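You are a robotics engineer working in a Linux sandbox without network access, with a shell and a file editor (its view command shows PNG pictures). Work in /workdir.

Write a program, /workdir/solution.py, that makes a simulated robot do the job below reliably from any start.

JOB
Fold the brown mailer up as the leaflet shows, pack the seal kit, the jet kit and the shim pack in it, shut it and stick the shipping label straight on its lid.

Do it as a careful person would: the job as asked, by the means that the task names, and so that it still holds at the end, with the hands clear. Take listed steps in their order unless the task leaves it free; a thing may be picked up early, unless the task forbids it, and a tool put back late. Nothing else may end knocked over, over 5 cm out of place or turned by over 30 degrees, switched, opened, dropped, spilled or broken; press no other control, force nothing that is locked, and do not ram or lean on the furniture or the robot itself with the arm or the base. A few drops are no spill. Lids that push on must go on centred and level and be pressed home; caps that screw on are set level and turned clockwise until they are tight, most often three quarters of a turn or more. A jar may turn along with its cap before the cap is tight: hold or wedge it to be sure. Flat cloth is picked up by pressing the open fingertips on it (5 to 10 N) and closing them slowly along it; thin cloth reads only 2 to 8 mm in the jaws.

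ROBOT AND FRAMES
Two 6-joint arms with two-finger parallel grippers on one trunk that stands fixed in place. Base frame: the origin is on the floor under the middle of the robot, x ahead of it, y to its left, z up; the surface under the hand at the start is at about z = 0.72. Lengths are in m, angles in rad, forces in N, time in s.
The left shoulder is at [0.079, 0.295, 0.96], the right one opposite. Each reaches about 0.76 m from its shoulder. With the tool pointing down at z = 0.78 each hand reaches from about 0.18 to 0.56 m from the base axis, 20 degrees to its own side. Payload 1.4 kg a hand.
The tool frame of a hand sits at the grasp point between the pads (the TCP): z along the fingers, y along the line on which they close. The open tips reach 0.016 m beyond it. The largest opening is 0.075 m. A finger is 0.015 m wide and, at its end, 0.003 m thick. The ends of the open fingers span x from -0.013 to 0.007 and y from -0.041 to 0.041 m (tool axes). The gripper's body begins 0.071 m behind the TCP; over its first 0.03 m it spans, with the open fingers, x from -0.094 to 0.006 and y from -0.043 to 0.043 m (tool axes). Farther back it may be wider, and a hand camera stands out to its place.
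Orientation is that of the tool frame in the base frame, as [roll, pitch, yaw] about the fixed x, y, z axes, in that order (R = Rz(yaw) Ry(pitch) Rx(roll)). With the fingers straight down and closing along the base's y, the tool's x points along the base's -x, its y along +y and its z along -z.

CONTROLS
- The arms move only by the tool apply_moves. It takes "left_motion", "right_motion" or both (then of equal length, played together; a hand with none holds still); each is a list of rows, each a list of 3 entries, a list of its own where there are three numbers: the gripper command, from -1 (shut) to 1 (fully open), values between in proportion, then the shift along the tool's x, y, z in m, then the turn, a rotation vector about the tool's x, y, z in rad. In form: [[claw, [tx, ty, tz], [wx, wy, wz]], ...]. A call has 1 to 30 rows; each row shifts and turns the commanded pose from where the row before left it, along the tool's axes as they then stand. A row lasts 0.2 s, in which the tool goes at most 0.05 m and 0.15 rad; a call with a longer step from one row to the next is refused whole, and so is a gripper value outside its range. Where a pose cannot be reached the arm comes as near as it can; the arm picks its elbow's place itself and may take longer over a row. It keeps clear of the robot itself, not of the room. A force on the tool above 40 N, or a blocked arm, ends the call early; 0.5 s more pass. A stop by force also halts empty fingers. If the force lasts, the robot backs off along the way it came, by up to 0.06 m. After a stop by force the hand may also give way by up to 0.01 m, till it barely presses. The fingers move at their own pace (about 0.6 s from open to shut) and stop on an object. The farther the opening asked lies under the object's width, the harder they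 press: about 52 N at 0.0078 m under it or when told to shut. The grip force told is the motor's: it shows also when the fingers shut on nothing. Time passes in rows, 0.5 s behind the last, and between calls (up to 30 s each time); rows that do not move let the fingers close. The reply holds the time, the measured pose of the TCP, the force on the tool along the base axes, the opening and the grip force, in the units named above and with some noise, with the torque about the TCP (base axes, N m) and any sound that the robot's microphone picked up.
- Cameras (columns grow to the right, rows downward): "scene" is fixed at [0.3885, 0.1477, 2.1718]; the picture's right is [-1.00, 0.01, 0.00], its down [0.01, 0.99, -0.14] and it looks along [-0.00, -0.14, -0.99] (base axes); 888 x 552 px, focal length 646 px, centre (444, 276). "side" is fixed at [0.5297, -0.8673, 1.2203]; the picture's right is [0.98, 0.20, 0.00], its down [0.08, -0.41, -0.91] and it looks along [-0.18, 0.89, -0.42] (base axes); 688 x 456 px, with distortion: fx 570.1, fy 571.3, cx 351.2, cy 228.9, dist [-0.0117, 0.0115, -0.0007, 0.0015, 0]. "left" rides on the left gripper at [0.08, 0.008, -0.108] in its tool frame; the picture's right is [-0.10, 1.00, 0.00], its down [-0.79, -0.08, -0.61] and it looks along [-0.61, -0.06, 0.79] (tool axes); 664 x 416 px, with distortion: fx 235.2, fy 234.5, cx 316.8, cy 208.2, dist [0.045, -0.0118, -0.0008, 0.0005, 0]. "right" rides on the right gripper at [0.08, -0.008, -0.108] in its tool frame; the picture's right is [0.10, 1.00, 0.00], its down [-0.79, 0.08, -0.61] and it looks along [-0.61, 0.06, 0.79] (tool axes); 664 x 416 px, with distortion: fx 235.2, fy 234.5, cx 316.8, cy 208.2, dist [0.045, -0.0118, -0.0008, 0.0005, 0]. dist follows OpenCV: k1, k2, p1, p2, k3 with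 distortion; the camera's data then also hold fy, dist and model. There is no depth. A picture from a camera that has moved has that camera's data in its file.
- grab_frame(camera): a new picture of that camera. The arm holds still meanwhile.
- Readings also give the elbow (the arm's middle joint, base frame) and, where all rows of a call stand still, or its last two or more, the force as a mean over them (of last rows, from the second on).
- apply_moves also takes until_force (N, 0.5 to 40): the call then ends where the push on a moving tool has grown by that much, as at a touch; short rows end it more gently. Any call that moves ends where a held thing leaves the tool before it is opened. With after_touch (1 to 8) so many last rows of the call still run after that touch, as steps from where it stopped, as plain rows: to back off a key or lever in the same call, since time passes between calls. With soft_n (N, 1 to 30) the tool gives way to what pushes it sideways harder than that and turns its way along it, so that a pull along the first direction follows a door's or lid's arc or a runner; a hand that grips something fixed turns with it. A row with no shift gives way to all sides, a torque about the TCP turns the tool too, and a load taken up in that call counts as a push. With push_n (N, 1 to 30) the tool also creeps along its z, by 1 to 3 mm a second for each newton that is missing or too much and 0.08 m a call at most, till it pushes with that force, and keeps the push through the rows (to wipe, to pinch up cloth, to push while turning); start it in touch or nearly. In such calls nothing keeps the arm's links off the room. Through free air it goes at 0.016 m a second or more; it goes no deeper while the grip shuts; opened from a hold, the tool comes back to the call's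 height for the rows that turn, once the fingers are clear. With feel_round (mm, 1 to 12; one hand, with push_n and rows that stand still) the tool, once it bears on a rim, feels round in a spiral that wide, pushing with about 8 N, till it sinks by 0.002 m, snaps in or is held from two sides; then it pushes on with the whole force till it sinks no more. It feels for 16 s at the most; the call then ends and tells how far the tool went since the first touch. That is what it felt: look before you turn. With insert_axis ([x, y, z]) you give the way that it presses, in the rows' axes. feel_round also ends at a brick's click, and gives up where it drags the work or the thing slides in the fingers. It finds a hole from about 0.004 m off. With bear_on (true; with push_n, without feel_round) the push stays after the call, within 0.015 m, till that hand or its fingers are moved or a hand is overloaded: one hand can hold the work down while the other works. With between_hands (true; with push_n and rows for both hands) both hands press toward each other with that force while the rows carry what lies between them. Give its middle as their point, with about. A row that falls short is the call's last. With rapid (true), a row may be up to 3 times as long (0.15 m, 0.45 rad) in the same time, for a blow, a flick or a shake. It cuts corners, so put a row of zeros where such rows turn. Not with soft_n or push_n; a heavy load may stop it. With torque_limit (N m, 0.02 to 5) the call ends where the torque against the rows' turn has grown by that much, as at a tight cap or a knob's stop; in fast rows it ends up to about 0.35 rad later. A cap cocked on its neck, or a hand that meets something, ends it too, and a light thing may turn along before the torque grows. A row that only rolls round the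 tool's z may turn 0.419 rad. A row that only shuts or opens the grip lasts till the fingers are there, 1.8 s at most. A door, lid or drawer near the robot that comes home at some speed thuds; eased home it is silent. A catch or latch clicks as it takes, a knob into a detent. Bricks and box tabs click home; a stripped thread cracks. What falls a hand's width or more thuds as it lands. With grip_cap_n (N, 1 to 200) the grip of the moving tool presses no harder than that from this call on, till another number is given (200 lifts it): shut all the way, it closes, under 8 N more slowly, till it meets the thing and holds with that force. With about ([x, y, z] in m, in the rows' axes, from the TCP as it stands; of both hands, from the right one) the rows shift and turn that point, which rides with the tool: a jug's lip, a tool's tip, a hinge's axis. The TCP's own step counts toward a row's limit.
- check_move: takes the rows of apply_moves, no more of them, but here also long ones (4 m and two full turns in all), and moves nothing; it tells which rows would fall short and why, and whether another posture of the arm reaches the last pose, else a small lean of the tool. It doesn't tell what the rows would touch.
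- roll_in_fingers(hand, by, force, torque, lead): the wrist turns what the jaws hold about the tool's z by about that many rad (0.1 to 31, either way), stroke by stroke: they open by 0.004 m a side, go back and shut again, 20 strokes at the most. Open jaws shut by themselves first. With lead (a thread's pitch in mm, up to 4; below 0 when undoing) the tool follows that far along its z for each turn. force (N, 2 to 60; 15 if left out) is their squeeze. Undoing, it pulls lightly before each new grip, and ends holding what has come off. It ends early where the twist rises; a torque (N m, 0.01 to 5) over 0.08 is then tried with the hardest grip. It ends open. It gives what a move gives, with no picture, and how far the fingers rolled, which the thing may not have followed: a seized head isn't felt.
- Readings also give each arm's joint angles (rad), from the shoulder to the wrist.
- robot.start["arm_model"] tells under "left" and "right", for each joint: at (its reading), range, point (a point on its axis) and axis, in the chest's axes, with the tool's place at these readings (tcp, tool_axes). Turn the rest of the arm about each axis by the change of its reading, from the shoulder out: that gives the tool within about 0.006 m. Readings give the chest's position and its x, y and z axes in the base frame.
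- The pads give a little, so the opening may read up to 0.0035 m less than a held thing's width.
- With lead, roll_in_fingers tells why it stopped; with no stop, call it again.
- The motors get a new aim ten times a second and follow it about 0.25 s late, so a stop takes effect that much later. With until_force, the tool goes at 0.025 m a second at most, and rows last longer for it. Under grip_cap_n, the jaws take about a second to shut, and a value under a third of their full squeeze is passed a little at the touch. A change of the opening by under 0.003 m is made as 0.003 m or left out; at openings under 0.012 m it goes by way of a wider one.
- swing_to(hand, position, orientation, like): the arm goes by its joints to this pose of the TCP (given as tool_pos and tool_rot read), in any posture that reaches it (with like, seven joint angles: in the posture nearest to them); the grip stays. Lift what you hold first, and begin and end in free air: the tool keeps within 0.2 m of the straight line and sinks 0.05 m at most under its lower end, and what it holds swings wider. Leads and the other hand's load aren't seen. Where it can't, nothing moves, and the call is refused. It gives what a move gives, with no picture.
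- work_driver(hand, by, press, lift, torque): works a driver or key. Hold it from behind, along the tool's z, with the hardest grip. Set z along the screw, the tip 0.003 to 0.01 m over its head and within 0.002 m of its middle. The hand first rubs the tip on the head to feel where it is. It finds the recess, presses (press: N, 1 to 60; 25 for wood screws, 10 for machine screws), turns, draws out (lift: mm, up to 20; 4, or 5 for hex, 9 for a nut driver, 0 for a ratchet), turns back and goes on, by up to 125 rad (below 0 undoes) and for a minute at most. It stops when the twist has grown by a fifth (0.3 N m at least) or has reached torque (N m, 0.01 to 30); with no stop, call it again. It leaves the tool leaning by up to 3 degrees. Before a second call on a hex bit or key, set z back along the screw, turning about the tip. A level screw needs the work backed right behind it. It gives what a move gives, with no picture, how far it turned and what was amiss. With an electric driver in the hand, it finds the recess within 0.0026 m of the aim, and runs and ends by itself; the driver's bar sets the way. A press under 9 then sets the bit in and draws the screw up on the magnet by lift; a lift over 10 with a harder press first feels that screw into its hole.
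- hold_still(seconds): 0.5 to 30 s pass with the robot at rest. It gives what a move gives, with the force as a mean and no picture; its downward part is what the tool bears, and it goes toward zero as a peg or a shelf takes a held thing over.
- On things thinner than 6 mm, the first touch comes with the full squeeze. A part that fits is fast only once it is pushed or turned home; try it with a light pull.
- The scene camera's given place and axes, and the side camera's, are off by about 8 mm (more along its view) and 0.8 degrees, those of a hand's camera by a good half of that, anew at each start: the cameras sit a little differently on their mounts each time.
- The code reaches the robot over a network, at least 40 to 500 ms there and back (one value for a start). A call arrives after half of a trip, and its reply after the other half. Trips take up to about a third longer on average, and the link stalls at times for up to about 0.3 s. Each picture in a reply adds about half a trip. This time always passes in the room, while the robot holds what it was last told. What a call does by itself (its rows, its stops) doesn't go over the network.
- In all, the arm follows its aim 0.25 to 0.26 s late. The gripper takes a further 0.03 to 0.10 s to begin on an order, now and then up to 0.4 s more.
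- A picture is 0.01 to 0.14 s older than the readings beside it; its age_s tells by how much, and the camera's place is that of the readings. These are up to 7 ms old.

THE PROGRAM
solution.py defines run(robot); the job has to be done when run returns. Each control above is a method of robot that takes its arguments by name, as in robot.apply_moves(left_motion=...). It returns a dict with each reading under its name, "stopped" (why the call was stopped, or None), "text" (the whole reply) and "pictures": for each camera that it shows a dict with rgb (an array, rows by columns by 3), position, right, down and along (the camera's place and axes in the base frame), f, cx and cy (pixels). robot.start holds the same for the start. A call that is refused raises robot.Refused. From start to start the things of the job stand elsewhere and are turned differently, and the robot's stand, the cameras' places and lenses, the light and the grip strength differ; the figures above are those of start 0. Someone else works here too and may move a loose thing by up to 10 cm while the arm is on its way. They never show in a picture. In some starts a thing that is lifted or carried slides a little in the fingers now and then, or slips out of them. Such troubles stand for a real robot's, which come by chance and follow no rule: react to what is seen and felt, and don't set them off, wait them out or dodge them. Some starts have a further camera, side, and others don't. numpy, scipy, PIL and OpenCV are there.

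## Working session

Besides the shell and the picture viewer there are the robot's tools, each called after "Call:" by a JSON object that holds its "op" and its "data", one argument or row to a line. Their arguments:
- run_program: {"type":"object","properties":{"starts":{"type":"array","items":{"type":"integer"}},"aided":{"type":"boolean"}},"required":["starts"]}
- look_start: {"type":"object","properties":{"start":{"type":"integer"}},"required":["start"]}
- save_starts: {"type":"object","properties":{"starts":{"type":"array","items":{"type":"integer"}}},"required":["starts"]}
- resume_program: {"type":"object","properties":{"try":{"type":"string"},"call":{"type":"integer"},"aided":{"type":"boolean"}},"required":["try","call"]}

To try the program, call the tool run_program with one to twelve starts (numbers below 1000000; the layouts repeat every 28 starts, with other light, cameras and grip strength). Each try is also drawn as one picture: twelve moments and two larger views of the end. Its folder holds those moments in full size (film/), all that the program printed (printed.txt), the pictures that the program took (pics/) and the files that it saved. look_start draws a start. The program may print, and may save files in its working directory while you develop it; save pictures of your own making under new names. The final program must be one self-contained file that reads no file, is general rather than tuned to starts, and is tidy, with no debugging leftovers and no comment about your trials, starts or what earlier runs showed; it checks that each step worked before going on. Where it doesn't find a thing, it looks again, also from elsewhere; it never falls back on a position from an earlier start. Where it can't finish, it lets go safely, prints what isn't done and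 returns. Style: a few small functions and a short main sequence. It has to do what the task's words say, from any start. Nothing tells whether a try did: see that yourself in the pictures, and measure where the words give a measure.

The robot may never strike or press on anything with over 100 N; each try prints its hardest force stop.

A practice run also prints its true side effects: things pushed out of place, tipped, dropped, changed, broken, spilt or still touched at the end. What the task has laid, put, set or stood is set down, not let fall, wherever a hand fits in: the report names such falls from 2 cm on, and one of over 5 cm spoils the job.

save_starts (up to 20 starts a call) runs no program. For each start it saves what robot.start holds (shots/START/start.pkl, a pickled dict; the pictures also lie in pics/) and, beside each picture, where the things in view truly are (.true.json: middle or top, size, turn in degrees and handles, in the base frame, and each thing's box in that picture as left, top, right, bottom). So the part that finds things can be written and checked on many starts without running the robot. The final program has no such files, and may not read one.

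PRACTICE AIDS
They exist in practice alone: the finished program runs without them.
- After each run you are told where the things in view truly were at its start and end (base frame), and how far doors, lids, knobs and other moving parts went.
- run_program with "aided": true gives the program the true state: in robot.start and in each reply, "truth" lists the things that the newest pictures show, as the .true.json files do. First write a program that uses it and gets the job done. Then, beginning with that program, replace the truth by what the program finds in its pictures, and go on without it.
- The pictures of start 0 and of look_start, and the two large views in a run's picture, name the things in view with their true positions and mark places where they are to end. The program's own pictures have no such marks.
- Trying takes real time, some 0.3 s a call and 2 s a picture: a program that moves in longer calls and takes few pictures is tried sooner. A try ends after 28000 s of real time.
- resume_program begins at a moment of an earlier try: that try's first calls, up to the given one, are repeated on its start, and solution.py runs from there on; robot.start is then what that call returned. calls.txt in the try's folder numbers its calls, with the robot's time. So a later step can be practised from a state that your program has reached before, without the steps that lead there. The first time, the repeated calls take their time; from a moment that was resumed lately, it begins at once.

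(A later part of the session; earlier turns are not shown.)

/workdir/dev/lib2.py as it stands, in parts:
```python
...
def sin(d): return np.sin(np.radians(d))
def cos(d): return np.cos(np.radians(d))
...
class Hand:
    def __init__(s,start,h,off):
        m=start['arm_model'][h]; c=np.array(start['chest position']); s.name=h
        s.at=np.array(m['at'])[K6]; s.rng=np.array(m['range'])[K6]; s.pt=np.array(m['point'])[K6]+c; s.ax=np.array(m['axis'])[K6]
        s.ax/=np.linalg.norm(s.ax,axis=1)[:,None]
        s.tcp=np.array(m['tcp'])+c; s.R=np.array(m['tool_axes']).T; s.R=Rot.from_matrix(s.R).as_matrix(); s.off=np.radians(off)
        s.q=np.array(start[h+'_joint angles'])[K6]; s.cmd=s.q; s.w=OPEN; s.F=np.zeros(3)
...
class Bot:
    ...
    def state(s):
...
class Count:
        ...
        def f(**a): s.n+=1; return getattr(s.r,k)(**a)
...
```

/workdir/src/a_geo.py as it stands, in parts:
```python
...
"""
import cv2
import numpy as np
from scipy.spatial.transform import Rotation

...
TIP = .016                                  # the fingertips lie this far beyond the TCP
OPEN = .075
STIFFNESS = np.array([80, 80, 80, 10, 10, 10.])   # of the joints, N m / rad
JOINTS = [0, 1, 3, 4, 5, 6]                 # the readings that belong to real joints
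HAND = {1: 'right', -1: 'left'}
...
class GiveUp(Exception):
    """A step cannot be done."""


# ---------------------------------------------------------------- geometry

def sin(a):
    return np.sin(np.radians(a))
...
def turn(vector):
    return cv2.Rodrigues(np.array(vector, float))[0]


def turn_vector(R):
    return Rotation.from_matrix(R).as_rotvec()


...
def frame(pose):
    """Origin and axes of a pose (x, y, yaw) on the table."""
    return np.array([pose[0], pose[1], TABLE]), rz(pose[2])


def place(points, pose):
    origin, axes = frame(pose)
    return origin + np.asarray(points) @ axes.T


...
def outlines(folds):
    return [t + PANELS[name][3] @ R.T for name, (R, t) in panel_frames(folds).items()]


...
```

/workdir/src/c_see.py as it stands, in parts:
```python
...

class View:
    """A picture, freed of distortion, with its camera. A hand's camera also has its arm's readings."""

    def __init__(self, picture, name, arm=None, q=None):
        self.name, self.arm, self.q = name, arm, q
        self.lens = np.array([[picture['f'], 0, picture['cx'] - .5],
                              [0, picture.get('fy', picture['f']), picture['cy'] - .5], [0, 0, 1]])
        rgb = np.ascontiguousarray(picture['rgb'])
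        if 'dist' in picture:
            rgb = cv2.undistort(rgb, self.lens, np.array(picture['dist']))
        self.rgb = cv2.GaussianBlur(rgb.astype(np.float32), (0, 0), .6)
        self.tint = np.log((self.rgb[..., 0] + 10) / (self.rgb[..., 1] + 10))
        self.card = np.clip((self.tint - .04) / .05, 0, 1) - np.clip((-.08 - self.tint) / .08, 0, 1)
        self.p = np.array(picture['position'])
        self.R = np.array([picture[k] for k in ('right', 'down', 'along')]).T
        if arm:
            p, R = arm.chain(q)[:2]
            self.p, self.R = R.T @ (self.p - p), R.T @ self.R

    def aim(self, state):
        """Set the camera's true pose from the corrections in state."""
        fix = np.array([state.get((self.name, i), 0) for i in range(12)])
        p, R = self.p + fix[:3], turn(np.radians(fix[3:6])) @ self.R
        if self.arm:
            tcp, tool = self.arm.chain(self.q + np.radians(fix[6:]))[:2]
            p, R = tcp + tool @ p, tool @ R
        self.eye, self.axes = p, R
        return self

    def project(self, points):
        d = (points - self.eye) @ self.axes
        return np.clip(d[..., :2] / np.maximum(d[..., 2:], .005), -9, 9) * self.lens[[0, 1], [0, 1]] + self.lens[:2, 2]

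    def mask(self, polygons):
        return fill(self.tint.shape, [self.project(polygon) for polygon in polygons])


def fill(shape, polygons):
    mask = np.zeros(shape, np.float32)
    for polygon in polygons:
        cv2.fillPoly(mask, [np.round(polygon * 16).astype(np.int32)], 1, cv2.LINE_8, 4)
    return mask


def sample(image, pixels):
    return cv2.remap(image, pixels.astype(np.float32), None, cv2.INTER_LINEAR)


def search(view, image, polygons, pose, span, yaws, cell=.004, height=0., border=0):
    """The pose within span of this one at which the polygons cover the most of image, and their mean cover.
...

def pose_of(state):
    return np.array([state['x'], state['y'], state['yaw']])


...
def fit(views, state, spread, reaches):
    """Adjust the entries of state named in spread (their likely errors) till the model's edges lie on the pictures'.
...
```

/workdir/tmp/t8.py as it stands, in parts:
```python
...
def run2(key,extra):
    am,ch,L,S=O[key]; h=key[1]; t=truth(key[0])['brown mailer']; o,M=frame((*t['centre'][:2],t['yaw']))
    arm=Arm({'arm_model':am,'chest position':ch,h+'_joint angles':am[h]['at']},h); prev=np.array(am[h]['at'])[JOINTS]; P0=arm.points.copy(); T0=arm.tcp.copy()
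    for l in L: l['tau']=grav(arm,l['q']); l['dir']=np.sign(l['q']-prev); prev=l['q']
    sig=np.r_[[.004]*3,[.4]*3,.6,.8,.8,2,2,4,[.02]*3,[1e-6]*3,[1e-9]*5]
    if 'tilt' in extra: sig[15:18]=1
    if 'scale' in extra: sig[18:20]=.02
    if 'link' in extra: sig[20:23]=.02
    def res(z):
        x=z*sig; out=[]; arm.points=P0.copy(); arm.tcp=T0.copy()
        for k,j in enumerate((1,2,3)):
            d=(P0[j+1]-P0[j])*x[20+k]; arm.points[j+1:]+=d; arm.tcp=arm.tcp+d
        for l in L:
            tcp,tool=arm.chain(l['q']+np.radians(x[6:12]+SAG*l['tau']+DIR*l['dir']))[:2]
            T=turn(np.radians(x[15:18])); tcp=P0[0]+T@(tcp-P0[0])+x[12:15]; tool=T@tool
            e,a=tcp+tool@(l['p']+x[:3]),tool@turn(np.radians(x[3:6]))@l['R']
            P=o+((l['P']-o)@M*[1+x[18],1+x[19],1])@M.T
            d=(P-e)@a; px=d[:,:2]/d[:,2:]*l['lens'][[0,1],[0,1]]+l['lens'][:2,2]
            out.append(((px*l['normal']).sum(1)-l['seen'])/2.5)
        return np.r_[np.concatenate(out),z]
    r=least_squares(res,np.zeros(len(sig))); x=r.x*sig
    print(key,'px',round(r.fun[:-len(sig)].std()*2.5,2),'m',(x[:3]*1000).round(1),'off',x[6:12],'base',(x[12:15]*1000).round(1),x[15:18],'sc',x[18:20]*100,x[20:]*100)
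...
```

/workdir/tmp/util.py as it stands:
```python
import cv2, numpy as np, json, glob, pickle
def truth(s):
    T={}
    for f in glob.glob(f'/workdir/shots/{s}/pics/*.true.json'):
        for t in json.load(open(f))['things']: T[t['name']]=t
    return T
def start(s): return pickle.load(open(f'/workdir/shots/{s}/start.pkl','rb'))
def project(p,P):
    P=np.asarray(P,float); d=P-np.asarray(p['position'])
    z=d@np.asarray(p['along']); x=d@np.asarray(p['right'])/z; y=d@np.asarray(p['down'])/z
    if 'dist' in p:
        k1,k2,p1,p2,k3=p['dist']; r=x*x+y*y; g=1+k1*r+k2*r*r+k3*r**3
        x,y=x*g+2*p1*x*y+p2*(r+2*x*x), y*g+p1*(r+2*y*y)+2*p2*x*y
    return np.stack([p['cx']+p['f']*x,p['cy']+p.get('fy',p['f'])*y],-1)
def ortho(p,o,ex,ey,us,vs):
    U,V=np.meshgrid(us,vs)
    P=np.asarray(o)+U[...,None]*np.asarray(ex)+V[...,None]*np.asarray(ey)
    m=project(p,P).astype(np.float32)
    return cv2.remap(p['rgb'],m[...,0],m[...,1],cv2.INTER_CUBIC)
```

View /workdir/tmp/a.png

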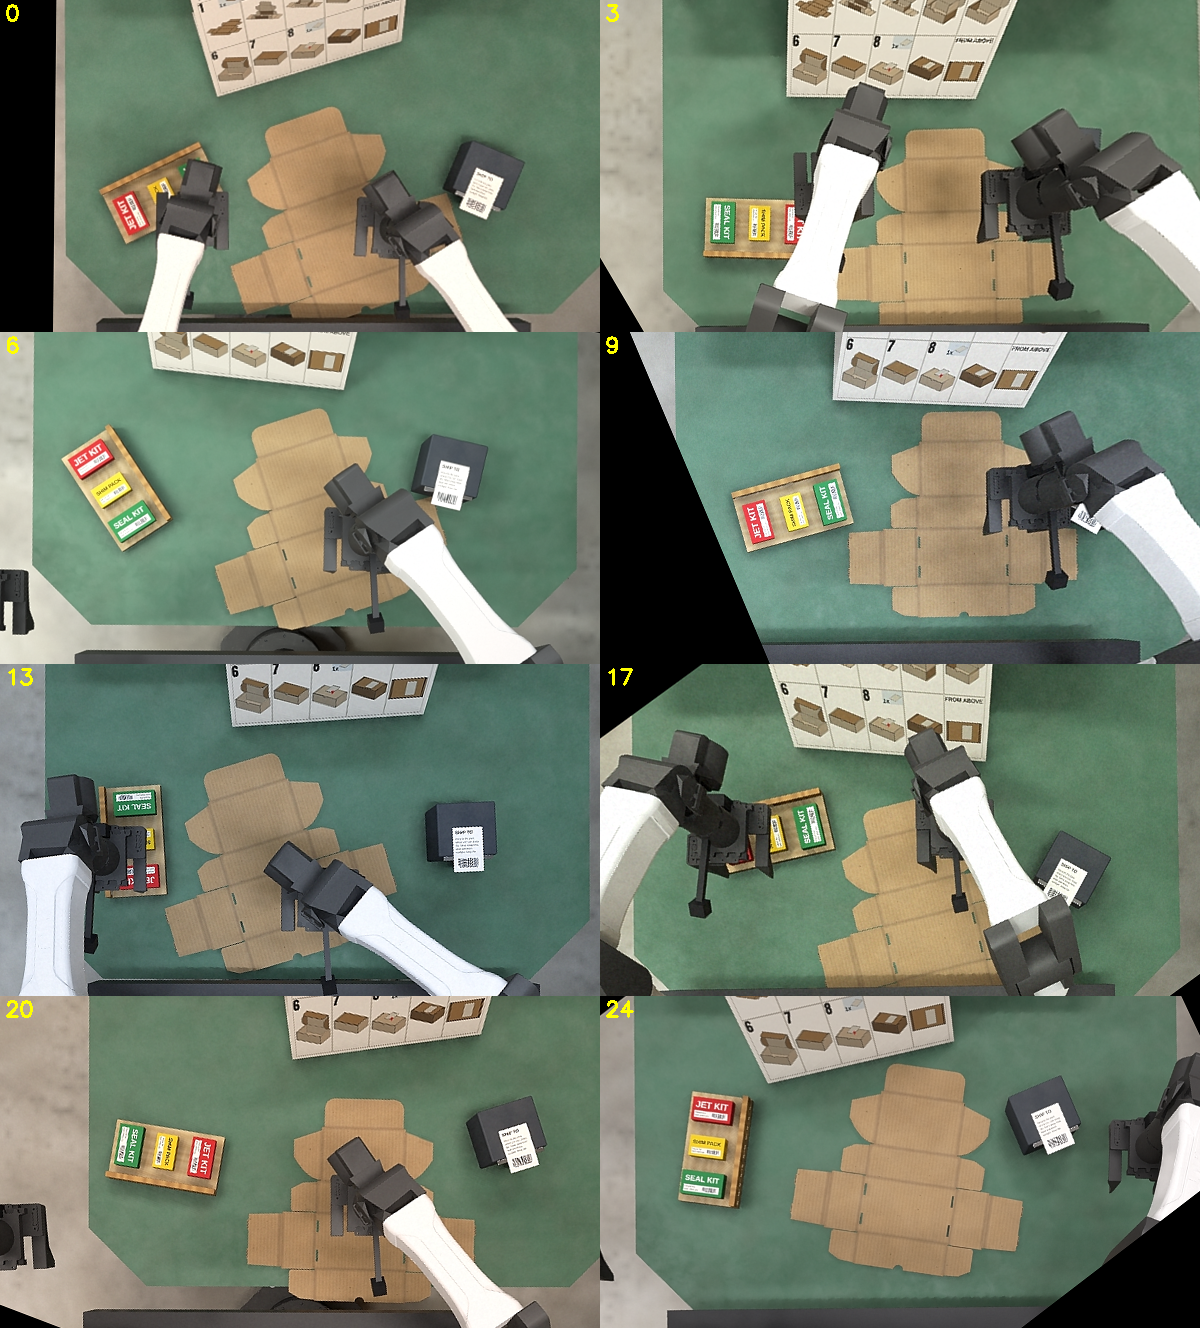

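```bash
cd /workdir; python3 - <<'E'
s=open('src/a_geo.py').read()
s=s.replace('''import cv2
import numpy as np
''','''from dataclasses import dataclass, replace
from itertools import combinations

import cv2
import numpy as np
''')
s=s.replace('''JOINTS = [0''','''SAG = np.radians([0, .068, .09, .26, .65, 0])     # of the links, which the motors do not read, rad / N m
WEIGHTS = np.array([14.4, 9.6, 4.6, 3.9, 6.9])    # of the links from the upper arm out, N
JOINTS = [0''')
s=s.replace('''    """A step cannot be done."""
''','''    """A step cannot be done."""


class Upset(Exception):
    """A move was cut short or a grip missed: back off, look and try again."""
''')
open('src/a_geo.py','w').write(s)
E
cat > src/b_arm.py <<'E'
# ---------------------------------------------------------------- arms

@dataclass
class Way:
    """A waypoint of the fingertips, and the force with which the tool is to push there."""
    tip: np.ndarray
    R: np.ndarray
    gap: float
    force: np.ndarray
    contact: np.ndarray     # where that force acts: from the fingertips, in the tool's axes
    rows: int               # the least number of rows on the way there
    pace: float             # the longest step of a row

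    def seen_from(self, pose):
        origin, axes = frame(pose)
        return replace(self, tip=origin + axes @ self.tip, R=axes @ self.R, force=axes @ self.force)

    def shifted(self, shift, **changes):
        return replace(self, tip=self.tip + shift, **changes)


def at(tip, R, gap=OPEN, finger=None, force=(0, 0, 0), rows=1, pace=.035, grip=None, palm=0):
    """A waypoint. With finger (a direction), tip places the finger on that side; grip overrides the gap told."""
    y = 0 if finger is None else np.sign(R[:, 1] @ finger) * gap / 2
    return Way(np.array(tip, float) - R[:, 1] * y, R, gap if grip is None else grip, np.array(force, float),
               np.array([0, y, -palm]), rows, pace)


class Arm:
    """Kinematics of one arm, and what it was last told."""

    def __init__(self, start, name):
        model, chest = start['arm_model'][name], np.array(start['chest position'])
        self.name = name
        self.zero = np.array(model['at'])[JOINTS]
        self.range = np.array(model['range'])[JOINTS] + [.03, -.03]
        self.points = np.array(model['point'])[JOINTS] + chest
        self.axes = np.array(model['axis'])[JOINTS]
        self.axes /= np.linalg.norm(self.axes, axis=1)[:, None]
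        self.tcp = np.array(model['tcp']) + chest
        self.tool = Rotation.from_matrix(np.array(model['tool_axes']).T).as_matrix()
        self.offset = np.zeros(6)           # true joint angles less their readings, without the sag
        self.shift = np.zeros(3)            # true place of the shoulder less the model's
        self.gap = OPEN
        self.reset(start)

    def reset(self, reply):
        self.q = self.told = self.read(reply)
        self.force, self.contact = np.zeros(3), np.zeros(3)

    def read(self, reply):
        return np.array(reply[self.name + '_joint angles'])[JOINTS]

    def chain(self, q):
        """The TCP, the tool's axes, and a point and the axis of each joint."""
        R, t, points, axes = np.eye(3), np.zeros(3), [], []
        for point, axis, angle in zip(self.points, self.axes, q - self.zero):
            points.append(R @ point + t)
            axes.append(R @ axis)
            T = turn(axis * angle)
            t, R = t + R @ (point - T @ point), R @ T
        return R @ self.tcp + t, R @ self.tool, np.array(points), np.array(axes)

    def sag(self, q):
        p, R, points, axes = self.chain(q)
        middles = np.vstack([(points[1:4] + points[2:5]) / 2, points[5], p + R @ [-.03, 0, -.09]])
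        levers = np.einsum('jki,ji->jk', middles - points[:, None], np.cross(-Z, axes))
        return SAG * (np.triu(levers, -1) @ WEIGHTS)

    def tip(self, q):
        """Where the point between the fingertips truly is at these readings, and the tool's axes."""
        p, R = self.chain(q + self.offset + self.sag(q))[:2]
        return p + self.shift + R[:, 2] * TIP, R

    def solve(self, tip, R, q):
        """The readings near q that put the fingertips at this pose; None if it is out of reach."""
        for i in range(40):
            if i % 4 == 0:
                bend = self.offset + self.sag(q)
            p, R0, points, axes = self.chain(q + bend)
            error = np.r_[tip - R[:, 2] * TIP - self.shift - p, .3 * turn_vector(R @ R0.T)]
            if np.linalg.norm(error) < 1e-4:
                break
            J = np.vstack([np.cross(axes, p - points).T, .3 * axes.T])
            step = J.T @ np.linalg.solve(J @ J.T + 1e-4 * np.eye(6), error)
            q = np.clip(q + step * min(1, .4 / np.abs(step).max()), *self.range.T)
        return q if np.linalg.norm(error) < .004 else None

    def loaded(self, q, force, contact):
        """The command that makes the soft joints, standing at q, push with this force at that point of the tool."""
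        p, R, points, axes = self.chain(q + self.offset)
        return q + np.cross(axes, p + R @ (contact + TIP * Z) - points) @ force / STIFFNESS

    def plan(self, ways):
        """Rows of (posture, command, gap, force, contact) that lead through these waypoints."""
        q, told, force, contact, plan = self.q, self.told, self.force, self.contact, []
        tip, R = self.tip(q)
        for way in ways:
            twist = turn_vector(R.T @ way.R)
            n = int(np.ceil(max(way.rows, np.linalg.norm(way.tip - tip) / way.pace, np.linalg.norm(twist) / .13,
                                np.linalg.norm((way.force - force) * [1, 1, .4]) / 4)))
            for share in np.arange(1, n + 1) / n:
                q = self.solve(tip + (way.tip - tip) * share, R @ turn(twist * share), q)
                if q is None:
                    raise Upset(f'the {self.name} hand cannot reach')
                load = force + (way.force - force) * share, contact + (way.contact - contact) * share
                command = self.loaded(q, *load)
                shift, spin = self.step(told, command)
                m = int(max(np.linalg.norm(shift) / .046, np.linalg.norm(spin) / .14)) + 1
                plan += [(q, told + (command - told) * j / m, way.gap, *load) for j in range(1, m + 1)]
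                told = command
            tip, R, force, contact = way.tip, way.R, way.force, way.contact
        return plan

    def step(self, q0, q1):
        (p0, R0), (p1, R1) = self.chain(q0)[:2], self.chain(q1)[:2]
        return R0.T @ (p1 - p0), turn_vector(R0.T @ R1)

    def rows(self, plan):
        """The plan as rows for apply_moves; from here on the arm counts as told so."""
        rows = []
        for row in plan:
            shift, spin = self.step(self.told, row[1])
            self.q, self.told, self.gap, self.force, self.contact = row
            rows.append([float(2 * self.gap / OPEN - 1), shift.tolist(), spin.tolist()])
        return rows


E
python3 - <<'E'
s=open('/workdir/src/c_see.py').read()
i,j=s.index('class View:'),s.index('    def project(')
s=s[:i]+'''class View:
    """A picture, freed of distortion, with its camera. A hand's camera is placed by its arm's readings."""

    def __init__(self, picture, name, arm=None, q=None):
        self.name, self.arm = name, arm
        self.lens = np.array([[picture['f'], 0, picture['cx'] - .5],
                              [0, picture.get('fy', picture['f']), picture['cy'] - .5], [0, 0, 1]])
        rgb = np.ascontiguousarray(picture['rgb'])
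        if 'dist' in picture:
            rgb = cv2.undistort(rgb, self.lens, np.array(picture['dist']))
        self.rgb = cv2.GaussianBlur(rgb.astype(np.float32), (0, 0), .6)
        self.tint = np.log((self.rgb[..., 0] + 10) / (self.rgb[..., 1] + 10))
        self.card = np.clip((self.tint - .04) / .05, 0, 1) - np.clip((-.08 - self.tint) / .08, 0, 1)
        self.p = np.array(picture['position'])
        self.R = np.array([picture[k] for k in ('right', 'down', 'along')]).T
        if arm:
            p, R = arm.chain(q)[:2]
            self.p, self.R, self.q = R.T @ (self.p - p) - TIP * Z, R.T @ self.R, q + arm.sag(q)

    def aim(self, state):
        """Set the camera's true pose from the corrections in state."""
        fix = corrections(state, self.name)
        T = turn(np.radians(fix[3:6]))
        if self.arm:
            p, R = self.arm.chain(self.q + np.radians(fix[6:12]))[:2]
            self.eye, self.axes = fix[:3] + p + R @ (TIP * Z + T @ (self.p + fix[12:])), R @ T @ self.R
        else:
            self.eye, self.axes = fix[:3] + self.p, T @ self.R
        return self

    def rays(self, pixels):
        return np.c_[pixels, np.ones(len(pixels))] @ np.linalg.inv(self.lens).T @ self.axes.T

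'''+s[j:]
s=s.replace('''def fill(''','''def corrections(state, name):
    """Of a camera: shift (3) and turn (3); of a hand's also its arm's joint offsets (6) and its mount's shift (3)."""
    return np.array([state.get((name, i), 0) for i in range(15)])


def fill(''')
s=s.replace('''def pose_of(''','''def mount_shift(views):
    """How far a hand's camera sits from its nominal place, told by where its pictures show the open fingertips."""
    view, apexes, pixels = views[0], np.array([(.0053, -.0397, 0), (.0053, .0397, 0)]), []
    view.eye, view.axes = view.p, view.R
    for column, row in np.round(view.project(apexes)).astype(int):
        light = np.max([v.rgb[row - 24:row + 28, column - 24:column + 25, 1] for v in views], 0)
        low, high = np.percentile(light, [3, 60])
        dark = np.clip(1.5 - 2 * (light - low) / (high - low), 0, 1)
        width = dark.sum(1)
        above = np.flatnonzero(width[:-5] < 2)
        if not len(above) or width[above[-1] + 1] < 2:
            return np.zeros(3)
        i = above[-1]
        pixels.append((column - 24 + np.average(np.arange(49), weights=dark[i + 1:i + 5].sum(0)),
                       row - 24 + i + (2 - width[i]) / (width[i + 1] - width[i])))
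    across = np.vstack([np.cross(ray, np.eye(3)) for ray in view.rays(np.array(pixels))])
    return np.linalg.lstsq(across, (across * np.repeat(apexes - view.p, 3, 0)).sum(1), rcond=None)[0]


def pose_of(''')
open('/workdir/src/c_see.py','w').write(s)
E
cat > tmp/t1.py <<'E'
import pickle,time,sys
for f in('a_geo','b_arm','c_see'): exec(open(f'/workdir/src/{f}.py').read())
np.set_printoptions(linewidth=200,suppress=True,precision=1)
POSE={'x':.02,'y':.02,'yaw':3}
SP=lambda c,a:{(c,i):x for i,x in enumerate(a)}
CAL={**POSE,**SP('scene',[.01]*3+[.8]*3),**{k:v for h in HAND.values() for k,v in SP(h,[.004,.004,.002,.4,.4,.4,.6,.4,.5,2,2,4]).items()}}
def load(s):
    st,D=pickle.load(open(f'/workdir/runs/072_start{s}/data.pkl','rb')); A={h:Arm(st,h) for h in HAND.values()}
    return st,A,View(D[0]['pictures']['scene'],'scene'),{h:[View(d['pictures'][h],h,A[h],A[h].read(d)) for d in D] for h in A}
def tiperr(v,S):
    S2,n=fit([v],S,SP(v.name,[.02]*3+[3]*3),(8,5,3,3))
    return np.r_[(corrections(S2,v.name)-corrections(S,v.name))[:6]*[1000,1000,1000,1,1,1],n]
if __name__=='__main__':
  for s in(24,13,6):
    st,A,sc,VW=load(s)
    pose,c=search(sc.aim({}),sc.card,outlines({}),(.36,-.05,0),.25,np.arange(-180,0,3),.005,border=3)
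    S0=dict(zip(('x','y','yaw'),pose)); S0,n=fit([sc],S0,POSE,(5,3))
    for h in A:
        m=mount_shift([v for i,v in enumerate(VW[h]) if i%3]); print(s,h,'mount',m*1000,mount_shift([VW[h][1]])*1000); S0.update({(h,12+i):m[i] for i in range(3)}); S0.update({(h,7):-1,(h,8):.9})
    for sub in(range(15),(0,2,7,11,12),(0,1,2,4,10,13),(2,7,11,13),(0,7,11)):
        t=time.time(); S,n=fit([sc]+[VW[h][i] for h in A for i in sub],S0,CAL,(30,20,12,8,5,3,3)); print(sub,round(time.time()-t,1),pose_of(S)*[1000,1000,1])
        for h in A:
            E=np.array([tiperr(v,S) for v in VW[h]]); print('   ',corrections(S,h)[:12]*([1000]*3+[1]*9),np.sqrt((E[:,:6]**2).mean(0)),np.abs(E[:,:3]).max(0))
E
cd tmp; python3 t1.py
```

```text
24 right mount [-0.6  3.  -2.2] [-0.7  3.1 -1.9]
24 left mount [-5.8  2.2 -2.8] [-6.   2.3 -2.3]
range(0, 15) 2.6 [365.  -21.8 -98.9]
    [ 2.4 -0.3  0.4 -0.2  0.1  0.1  0.3 -1.2  1.3  1.1  2.2  3.1] [0.8 1.2 1.1 0.3 0.2 0.1] [1.8 2.5 2.4]
    [-1.2  0.8  2.4 -0.4 -0.4  0.   0.3 -1.3  1.5 -0.2  0.5  5.4] [1.2 1.2 1.3 0.4 0.2 0.2] [2.1 2.1 2.5]
(0, 2, 7, 11, 12) 1.0 [365.4 -21.5 -99. ]
    [ 2.6 -0.5 -0.1 -0.   0.1 -0.   0.5 -1.2  1.2  1.3  2.3  3.5] [0.9 1.  1.2 0.2 0.2 0.1] [1.6 2.1 2.6]
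    [-1.4  1.   0.4 -0.5 -0.4 -0.   0.4 -1.4  1.1  0.2  0.7  5.5] [0.8 1.  1.2 0.3 0.2 0.2] [1.5 2.3 2.4]
(0, 1, 2, 4, 10, 13) 1.2 [365.4 -21.5 -98.9]
    [ 2.6 -0.8 -0.4 -0.2  0.  -0.   0.2 -1.1  1.1  1.3  2.1  3.2] [1.  1.8 1.2 0.3 0.2 0.1] [2.  3.3 2.3]
    [-1.4  1.3  0.6 -0.4 -0.5  0.   0.3 -1.3  1.1  0.2  0.5  5.4] [1.1 1.4 1.2 0.4 0.2 0.1] [2.  2.4 2.3]
(2, 7, 11, 13) 0.8 [365.3 -21.6 -99. ]
    [ 2.5 -0.9  0.1 -0.   0.   0.   0.4 -1.   1.   1.3  2.2  3.3] [1.1 1.1 1.2 0.3 0.2 0.1] [2.  2.2 2.2]
    [-1.3  1.4  1.  -0.4 -0.4 -0.1  0.4 -1.1  0.9  0.2  0.5  5.3] [1.4 1.3 1.1 0.4 0.2 0.1] [2.4 2.  2.1]
(0, 7, 11) 0.6 [368.1 -21.8 -99. ]
    [ 2.3 -0.2 -0.1 -0.3  0.2  0.   0.3 -1.   1.1  0.9  2.4  3.5] [0.7 1.2 0.9 0.2 0.2 0.2] [1.1 2.7 1.9]
    [-1.5  0.7  0.1 -0.3 -0.2 -0.   0.2 -1.   1.  -0.3  0.4  5.3] [0.8 1.4 1.2 0.3 0.3 0.2] [1.2 2.4 2. ]
13 right mount [-1.9 -2.  -2.3] [-5.5  0.4  4.4]
13 left mount [-0.1  0.4 -0.2] [-0.2  0.4 -0.2]
range(0, 15) 2.6 [328.7  54.3 -73.6]
    [ 0.  -0.1  0.9  0.4 -0.   0.1  0.3 -1.2  0.8 -0.7  1.9  0.6] [0.7 1.  1.  0.3 0.2 0.1] [1.6 2.7 1.8]
    [-0.5 -1.   3.4 -0.4 -0.  -0.3  0.3 -1.3  1.4 -2.4  0.   0.4] [1.1 1.1 1.1 0.3 0.2 0.2] [2.1 2.6 3. ]
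(0, 2, 7, 11, 12) 0.9 [330.   53.8 -73.6]
    [ 0.4  1.   0.6  0.5  0.   0.   0.3 -1.4  0.8 -0.4  2.1  0.7] [0.7 1.  1.7 0.2 0.3 0.1] [1.9 1.7 2.9]
    [-1.  -2.1  1.8 -0.6  0.  -0.   0.4 -1.2  0.8 -1.8  0.2  0.7] [0.9 1.  1.2 0.3 0.3 0.2] [2.4 2.  3.2]
(0, 1, 2, 4, 10, 13) 1.1 [328.9  53.6 -73.6]
    [ 0.  -0.2 -0.2  0.4 -0.3  0.1  0.3 -1.2  0.7 -0.5  2.   0.6] [0.6 0.9 0.7 0.3 0.2 0.1] [1.3 2.5 1.3]
    [-0.5 -0.9  1.1 -0.5 -0.1 -0.2  0.3 -1.5  1.1 -2.   0.   0.5] [1.1 1.6 1.2 0.3 0.3 0.1] [1.8 3.3 3.1]
(2, 7, 11, 13) 0.8 [329.8  54.1 -73.6]
    [ 0.2 -0.4  0.5  0.5 -0.   0.   0.3 -1.1  0.5 -0.4  1.9  0.7] [0.8 1.  1.2 0.2 0.2 0.1] [1.4 2.5 2. ]
    [-0.8 -0.7  1.5 -0.6 -0.1 -0.1  0.3 -1.1  0.7 -1.9  0.1  0.4] [1.  1.4 1.  0.3 0.2 0.1] [1.6 3.  2.6]
(0, 7, 11) 0.7 [332.7  54.  -73.6]
    [ 0.4  1.5  0.4  0.3  0.1  0.   0.  -1.1  0.6 -0.8  1.9  0.5] [1.1 1.1 0.5 0.2 0.2 0.2] [2.2 2.1 1. ]
    [-1.3 -2.6  0.9 -0.3  0.1 -0.   0.1 -1.   0.5 -2.1  0.2  0.7] [1.  1.4 0.7 0.3 0.2 0.2] [2.6 2.9 1.5]
6 right mount [-7.8  3.7  6.3] [-7.8  3.6  6.3]
6 left mount [-1.3 -2.2 -0.7] [-1.4 -2.2 -0.4]
range(0, 15) 2.8 [351.6 -75.2 -72. ]
    [ 1.8 -0.5  1.  -0.2  0.4  0.5 -0.6 -1.3  1.5  0.9 -1.4 -0.1] [0.9 0.9 1.2 0.2 0.2 0.1] [1.8 1.9 2.6]
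    [-1.8  1.   1.4  0.2  0.1  0.2 -0.1 -1.3  1.3 -0.5 -1.1 -1.5] [1.3 1.2 1.6 0.3 0.2 0.2] [2.4 2.8 4.6]
(0, 2, 7, 11, 12) 1.0 [352.4 -75.1 -72. ]
    [ 1.8  0.  -0.2 -0.   0.4 -0.  -0.5 -1.2  1.1  1.2 -1.2  0.4] [1.3 0.9 1.2 0.2 0.2 0.1] [2.5 2.1 2.6]
    [-1.8  0.5  0.4  0.1  0.1  0.1 -0.  -1.3  1.1 -0.2 -1.  -1.6] [1.  0.8 1.7 0.3 0.2 0.2] [2.6 1.9 4.9]
(0, 1, 2, 4, 10, 13) 1.1 [352.3 -74.7 -72.1]
    [ 1.7 -0.5 -0.1 -0.1  0.3  0.3 -0.5 -1.2  1.2  1.1 -1.4  0.1] [1.1 0.8 1.2 0.2 0.2 0.1] [2.2 1.6 2.5]
    [-1.7  1.  -0.6  0.2 -0.1  0.1 -0.2 -1.3  0.9 -0.  -1.  -1.7] [1.1 1.2 1.6 0.3 0.3 0.2] [2.4 2.9 4.5]
(2, 7, 11, 13) 0.8 [352.2 -74.7 -72. ]
    [ 1.7 -0.6  0.2 -0.1  0.3 -0.  -0.6 -0.9  1.   1.2 -1.4  0.3] [1.2 0.9 1.3 0.2 0.2 0.1] [2.9 1.9 3. ]
    [-1.7  1.1  0.1  0.1 -0.   0.1 -0.1 -1.2  1.  -0.2 -1.1 -1.7] [1.5 0.9 1.6 0.3 0.2 0.2] [2.6 2.3 4. ]
(0, 7, 11) 0.6 [352.3 -75.5 -72.1]
    [ 2.5  0.1  0.6  0.   0.2  0.  -0.6 -1.   0.8  1.6 -1.   0.3] [1.5 0.8 1.6 0.3 0.2 0.2] [3.6 1.6 3.5]
    [-2.5  0.5  0.4  0.2  0.   0.1 -0.  -1.3  1.  -0.3 -0.9 -1.6] [0.9 1.  1.7 0.3 0.2 0.2] [3.  2.4 5. ]
```

```bash
cd /workdir/tmp; cat > t10.py <<'E'
from util import *
import collections
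np.set_printoptions(linewidth=200,suppress=True,precision=2)
R=collections.defaultdict(list)
def rz(d):
    c,s=np.cos(np.radians(d)),np.sin(np.radians(d)); return np.array([[c,-s,0],[s,c,0],[0,0,1]])
ims=[]
for s in range(28):
    T=truth(s); st=start(s)
    if 'parts order board' in T and 'shim pack' in T:
        b=T['parts order board']; print(s,b['centre'],b['yaw'],[(n[:4],((np.array(T[n]['centre'])-b['centre'])@rz(b['yaw'])*1000)[:2].round(),(T[n]['yaw']-b['yaw'])%360) for n in('seal kit','shim pack','jet kit') if n in T], T.get('shipping label',{}).get('centre'),T.get('shipping label',{}).get('yaw'))
    else: print(s,[(n,T[n]['centre'],T[n]['yaw']) for n in('seal kit','shim pack','jet kit','shipping label') if n in T])
E
python3 t10.py | sed 's/array//g; s/  */ /g' | cut -c1-200
```

```text
0 [0.425, 0.314, 0.734] -64.0 [('seal', ([ 81., -10.]), 90.0), ('shim', ([ -0., -10.]), 90.0), ('jet ', ([-80., -10.]), 90.0)] [0.422, -0.358, 0.795] -113.0
1 [('seal kit', [0.661, 0.403, 0.74], 82.0), ('shim pack', [0.582, 0.414, 0.74], 82.0), ('jet kit', [0.502, 0.425, 0.74], 82.0), ('shipping label', [0.553, -0.318, 0.795], -59.0)]
2 [('seal kit', [0.543, 0.308, 0.74], -117.0), ('shim pack', [0.614, 0.272, 0.74], -117.0), ('jet kit', [0.685, 0.235, 0.74], -117.0), ('shipping label', [0.53, -0.442, 0.795], -83.0)]
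3 [0.372, 0.314, 0.734] 88.0 [('seal', ([ 79., -10.]), 90.0), ('shim', ([ -1., -10.]), 90.0), ('jet ', ([-81., -10.]), 90.0)] [0.471, -0.33, 0.795] -95.0
4 [('seal kit', [0.586, 0.313, 0.74], -169.0), ('shim pack', [0.602, 0.235, 0.74], -169.0), ('jet kit', [0.618, 0.156, 0.74], -169.0), ('shipping label', [0.556, -0.417, 0.795], -73.0)]
5 [('seal kit', [0.464, 0.433, 0.74], -145.0), ('shim pack', [0.51, 0.368, 0.74], -145.0), ('jet kit', [0.556, 0.302, 0.74], -145.0), ('shipping label', [0.434, -0.404, 0.795], -83.0)]
6 [('seal kit', [0.432, 0.356, 0.74], -56.0), ('shim pack', [0.499, 0.401, 0.74], -56.0), ('jet kit', [0.566, 0.445, 0.74], -56.0), ('shipping label', [0.505, -0.31, 0.795], -103.0)]
7 [('seal kit', [0.654, 0.45, 0.74], 119.0), ('shim pack', [0.584, 0.411, 0.74], 119.0), ('jet kit', [0.513, 0.373, 0.74], 119.0), ('shipping label', [0.517, -0.283, 0.795], -112.0)]
8 [('seal kit', [0.547, 0.222, 0.74], 38.0), ('shim pack', [0.498, 0.285, 0.74], 38.0), ('jet kit', [0.449, 0.348, 0.74], 38.0), ('shipping label', [0.458, -0.409, 0.795], -65.0)]
9 [('seal kit', [0.459, 0.145, 0.74], 15.0), ('shim pack', [0.438, 0.223, 0.74], 15.0), ('jet kit', [0.418, 0.3, 0.74], 15.0), ('shipping label', [0.432, -0.39, 0.795], -120.0)]
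10 [0.446, 0.335, 0.734] 16.0 [('seal', ([ 80., -11.]), 90.0), ('shim', ([ 0., -10.]), 90.0), ('jet ', ([-80., -10.]), 90.0)] [0.515, -0.383, 0.795] -96.0
11 [('seal kit', [0.472, 0.39, 0.74], -99.0), ('shim pack', [0.551, 0.377, 0.74], -99.0), ('jet kit', [0.63, 0.364, 0.74], -99.0), ('shipping label', [0.577, -0.361, 0.795], -72.0)]
12 [('seal kit', [0.481, 0.185, 0.74], -72.0), ('shim pack', [0.557, 0.21, 0.74], -72.0), ('jet kit', [0.633, 0.236, 0.74], -72.0), ('shipping label', [0.614, -0.497, 0.795], -56.0)]
13 [0.46, 0.379, 0.734] 4.0 [('seal', ([ 80., -11.]), 90.0), ('shim', ([ 0., -10.]), 90.0), ('jet ', ([-80., -9.]), 90.0)] [0.431, -0.324, 0.795] -87.0
14 [('seal kit', [0.581, 0.268, 0.74], -161.0), ('shim pack', [0.607, 0.192, 0.74], -161.0), ('jet kit', [0.633, 0.117, 0.74], -161.0), ('shipping label', [0.54, -0.449, 0.795], -112.0)]
15 [0.459, 0.357, 0.734] -51.0 [('seal', ([80., -9.]), 90.0), ('shim', ([ -0., -10.]), 90.0), ('jet ', ([-80., -10.]), 90.0)] [0.509, -0.305, 0.795] -96.0
16 [0.377, 0.15, 0.734] -23.0 [('seal', ([80., -9.]), 90.0), ('shim', ([ -0., -10.]), 90.0), ('jet ', ([-80., -10.]), 90.0)] [0.429, -0.409, 0.795] -115.0
17 [0.502, 0.265, 0.734] -78.0 [('seal', ([ 80., -10.]), 90.0), ('shim', ([ -0., -10.]), 90.0), ('jet ', ([-80., -11.]), 90.0)] [0.366, -0.351, 0.795] -120.0
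18 [0.521, 0.243, 0.734] 5.0 [('seal', ([81., -9.]), 90.0), ('shim', ([ 0., -9.]), 90.0), ('jet ', ([-80., -10.]), 90.0)] [0.57, -0.438, 0.795] -74.0
19 [('seal kit', [0.55, 0.237, 0.74], 67.0), ('shim pack', [0.476, 0.268, 0.74], 67.0), ('jet kit', [0.403, 0.3, 0.74], 67.0), ('shipping label', [0.47, -0.406, 0.795], -66.0)]
20 [('seal kit', [0.515, 0.381, 0.74], 171.0), ('shim pack', [0.502, 0.303, 0.74], 171.0), ('jet kit', [0.489, 0.224, 0.74], 171.0), ('shipping label', [0.499, -0.444, 0.795], -72.0)]
21 [('seal kit', [0.436, 0.337, 0.74], -85.0), ('shim pack', [0.516, 0.343, 0.74], -85.0), ('jet kit', [0.595, 0.35, 0.74], -85.0), ('shipping label', [0.51, -0.35, 0.795], -92.0)]
22 [('seal kit', [0.532, 0.178, 0.74], -76.0), ('shim pack', [0.61, 0.198, 0.74], -76.0), ('jet kit', [0.687, 0.218, 0.74], -76.0), ('shipping label', [0.511, -0.47, 0.795], -79.0)]
23 [('seal kit', [0.404, 0.297, 0.74], -140.0), ('shim pack', [0.456, 0.236, 0.74], -140.0), ('jet kit', [0.508, 0.175, 0.74], -140.0), ('shipping label', [0.407, -0.502, 0.795], -70.0)]
24 [0.512, 0.398, 0.734] 172.0 [('seal', ([ 79., -10.]), 90.0), ('shim', ([ -1., -10.]), 90.0), ('jet ', ([-80., -10.]), 90.0)] [0.529, -0.328, 0.795] -68.0
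25 [('seal kit', [0.405, 0.431, 0.74], -115.0), ('shim pack', [0.478, 0.398, 0.74], -115.0), ('jet kit', [0.551, 0.365, 0.74], -115.0), ('shipping label', [0.469, -0.25, 0.795], -76.0)]
26 [('seal kit', [0.546, 0.216, 0.74], 40.0), ('shim pack', [0.495, 0.277, 0.74], 40.0), ('jet kit', [0.443, 0.338, 0.74], 40.0), ('shipping label', [0.478, -0.471, 0.795], -68.0)]
27 [('seal kit', [0.462, 0.288, 0.74], -139.0), ('shim pack', [0.515, 0.228, 0.74], -139.0), ('jet kit', [0.567, 0.167, 0.74], -139.0), ('shipping label', [0.481, -0.431, 0.795], -102.0)]
```

```bash
cd /workdir/tmp; cat >> util.py <<'E'
def rz_(d):
    c,s=np.cos(np.radians(d)),np.sin(np.radians(d)); return np.array([[c,-s,0],[s,c,0],[0,0,1]])
def board(s):
    T=truth(s); k=T['shim pack']; yaw=k['yaw']-90
    return np.array([*(np.array(k['centre'])+rz_(yaw)@[0,.01,0])[:2],(yaw+180)%360-180])
E
cat > t10.py <<'E'
from t1 import *
from util import start,truth,board
import matplotlib; matplotlib.use('Agg')
E
python3 t10.py 2>&1 | tail -1; cat > t10.py <<'E'
from t1 import *
from util import start,truth,board
ims=[]
for s in(2,5,6,11,12,13,20,21,24,26,27,10):
    st=start(s); b=board(s); row=[]
    for c in('scene','left'):
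        v=View(st['pictures'][c],c); v.aim({})
        g=np.stack(np.broadcast_arrays(np.arange(-.15,.15,.002),-np.arange(-.1,.1,.002)[:,None],.028),-1)
        im=sample(v.rgb,v.project(place(g,b))); row.append(im.clip(0,255).astype(np.uint8))
        L=np.log(im+10); f=np.stack([L[...,0]-L[...,1],L[...,1]-L[...,2]],-1)
        row.append(np.dstack([128+f[...,0]*160,128-f[...,0]*160,128-f[...,1]*120]).clip(0,255).astype(np.uint8))
    ims.append(np.hstack(row))
cv2.imwrite('a.png',np.vstack([np.hstack(ims[i:i+2]) for i in range(0,12,2)])[...,::-1])
st,A,sc,VW=load(24); v=VW['left'][0]
E
python3 t10.py
```

```text
ModuleNotFoundError: No module named 'matplotlib'
```

View /workdir/tmp/a.png

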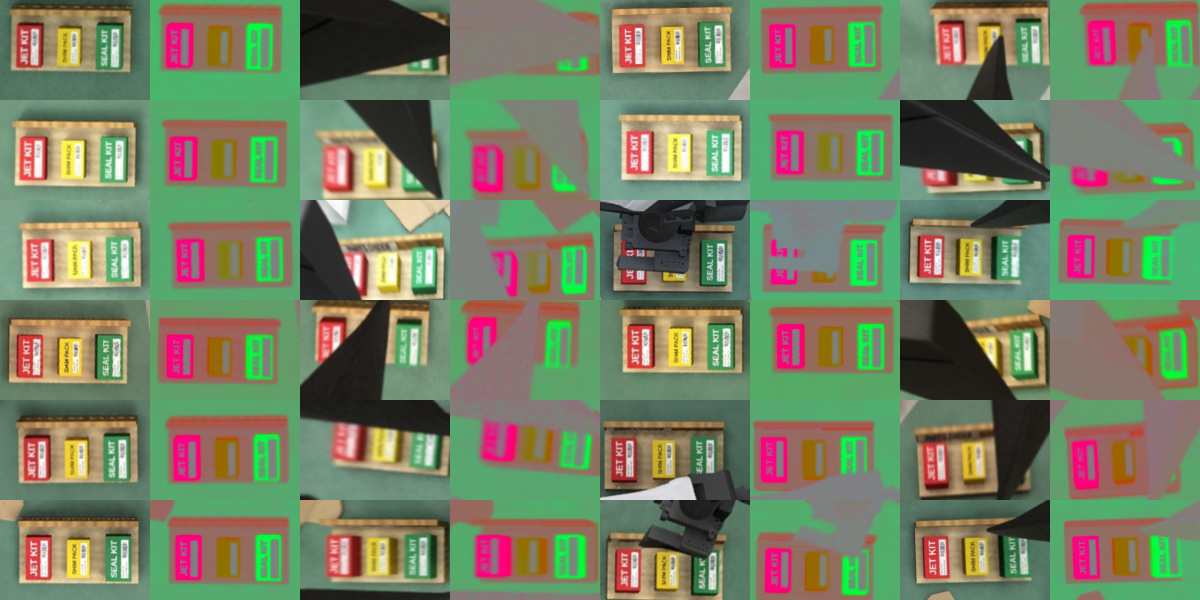

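```bash
cd /workdir/tmp; cat > t10.py <<'E'
from t1 import *
from util import start,truth,board
np.set_printoptions(precision=2)
o=[]
for s in range(28):
    st=start(s); b=board(s); v=View(st['pictures']['scene'],'scene').aim({})
    g=np.stack(np.broadcast_arrays(np.arange(-.15,.15,.002),-np.arange(-.1,.1,.002)[:,None],.028),-1)
    im=sample(v.rgb,v.project(place(g,b))); L=np.log(im+10); rg=L[...,0]-L[...,1]; gb=L[...,1]-L[...,2]
    if (im.max(-1)<45).mean()>.05: continue
    y=gb-rg
    tab=rg[:8].mean(); k=lambda a,n:np.sort(a.ravel())[-n]
    o.append([s,k(rg,300),k(rg,1100),-k(-rg,300),-k(-rg,1100),np.median(rg[:8]),k(y*(rg>-.1),250),k(y*(rg>-.1),900),k(y*(rg>-.1),1500)])
print(np.array(o))
E
python3 t10.py
```

```text
[[ 0.    0.98  0.31 -0.24 -0.23 -0.22  0.52  0.21  0.17]
 [ 1.    1.01  0.24 -0.69 -0.29 -0.27  1.19  0.36  0.27]
 [ 2.    1.01  0.25 -0.7  -0.35 -0.25  1.15  0.42  0.3 ]
 [ 3.    0.48  0.19 -0.62 -0.27  0.    1.05  0.37  0.24]
 [ 4.    0.95  0.26 -0.59 -0.28 -0.25  1.1   0.34  0.25]
 [ 5.    1.04  0.25 -0.68 -0.28 -0.21  1.01  0.3   0.19]
 [ 6.    1.01  0.21 -0.65 -0.29 -0.27  0.99  0.36  0.25]
 [ 7.    0.99  0.22 -0.71 -0.32 -0.29  1.19  0.36  0.26]
 [ 8.    1.1   0.32 -0.7  -0.29 -0.26  0.97  0.41  0.3 ]
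 [ 9.    1.01  0.2  -0.72 -0.31 -0.29  0.9   0.29  0.2 ]
 [11.    0.96  0.18 -0.66 -0.31 -0.29  0.81  0.29  0.21]
 [12.    0.93  0.22 -0.6  -0.28 -0.27  0.82  0.32  0.22]
 [14.    0.87  0.22 -0.6  -0.27  0.14  1.1   0.35  0.24]
 [19.    0.93  0.24 -0.63 -0.27 -0.25  1.    0.35  0.25]
 [20.    1.15  0.3  -0.65 -0.22 -0.19  0.98  0.35  0.25]
 [21.    1.14  0.27 -0.69 -0.28 -0.25  1.16  0.39  0.3 ]
 [22.    1.01  0.24 -0.66 -0.29 -0.28  1.1   0.41  0.31]
 [23.    0.98  0.19 -0.72 -0.36 -0.33  1.05  0.25  0.18]
 [24.    1.1   0.32 -0.63 -0.27 -0.25  1.09  0.36  0.26]
 [25.    0.98  0.22 -0.62 -0.3  -0.27  1.03  0.32  0.22]
 [26.    1.15  0.3  -0.59 -0.3  -0.27  1.03  0.31  0.18]
 [27.    1.09  0.27 -0.73 -0.29 -0.25  1.13  0.32  0.23]]
```

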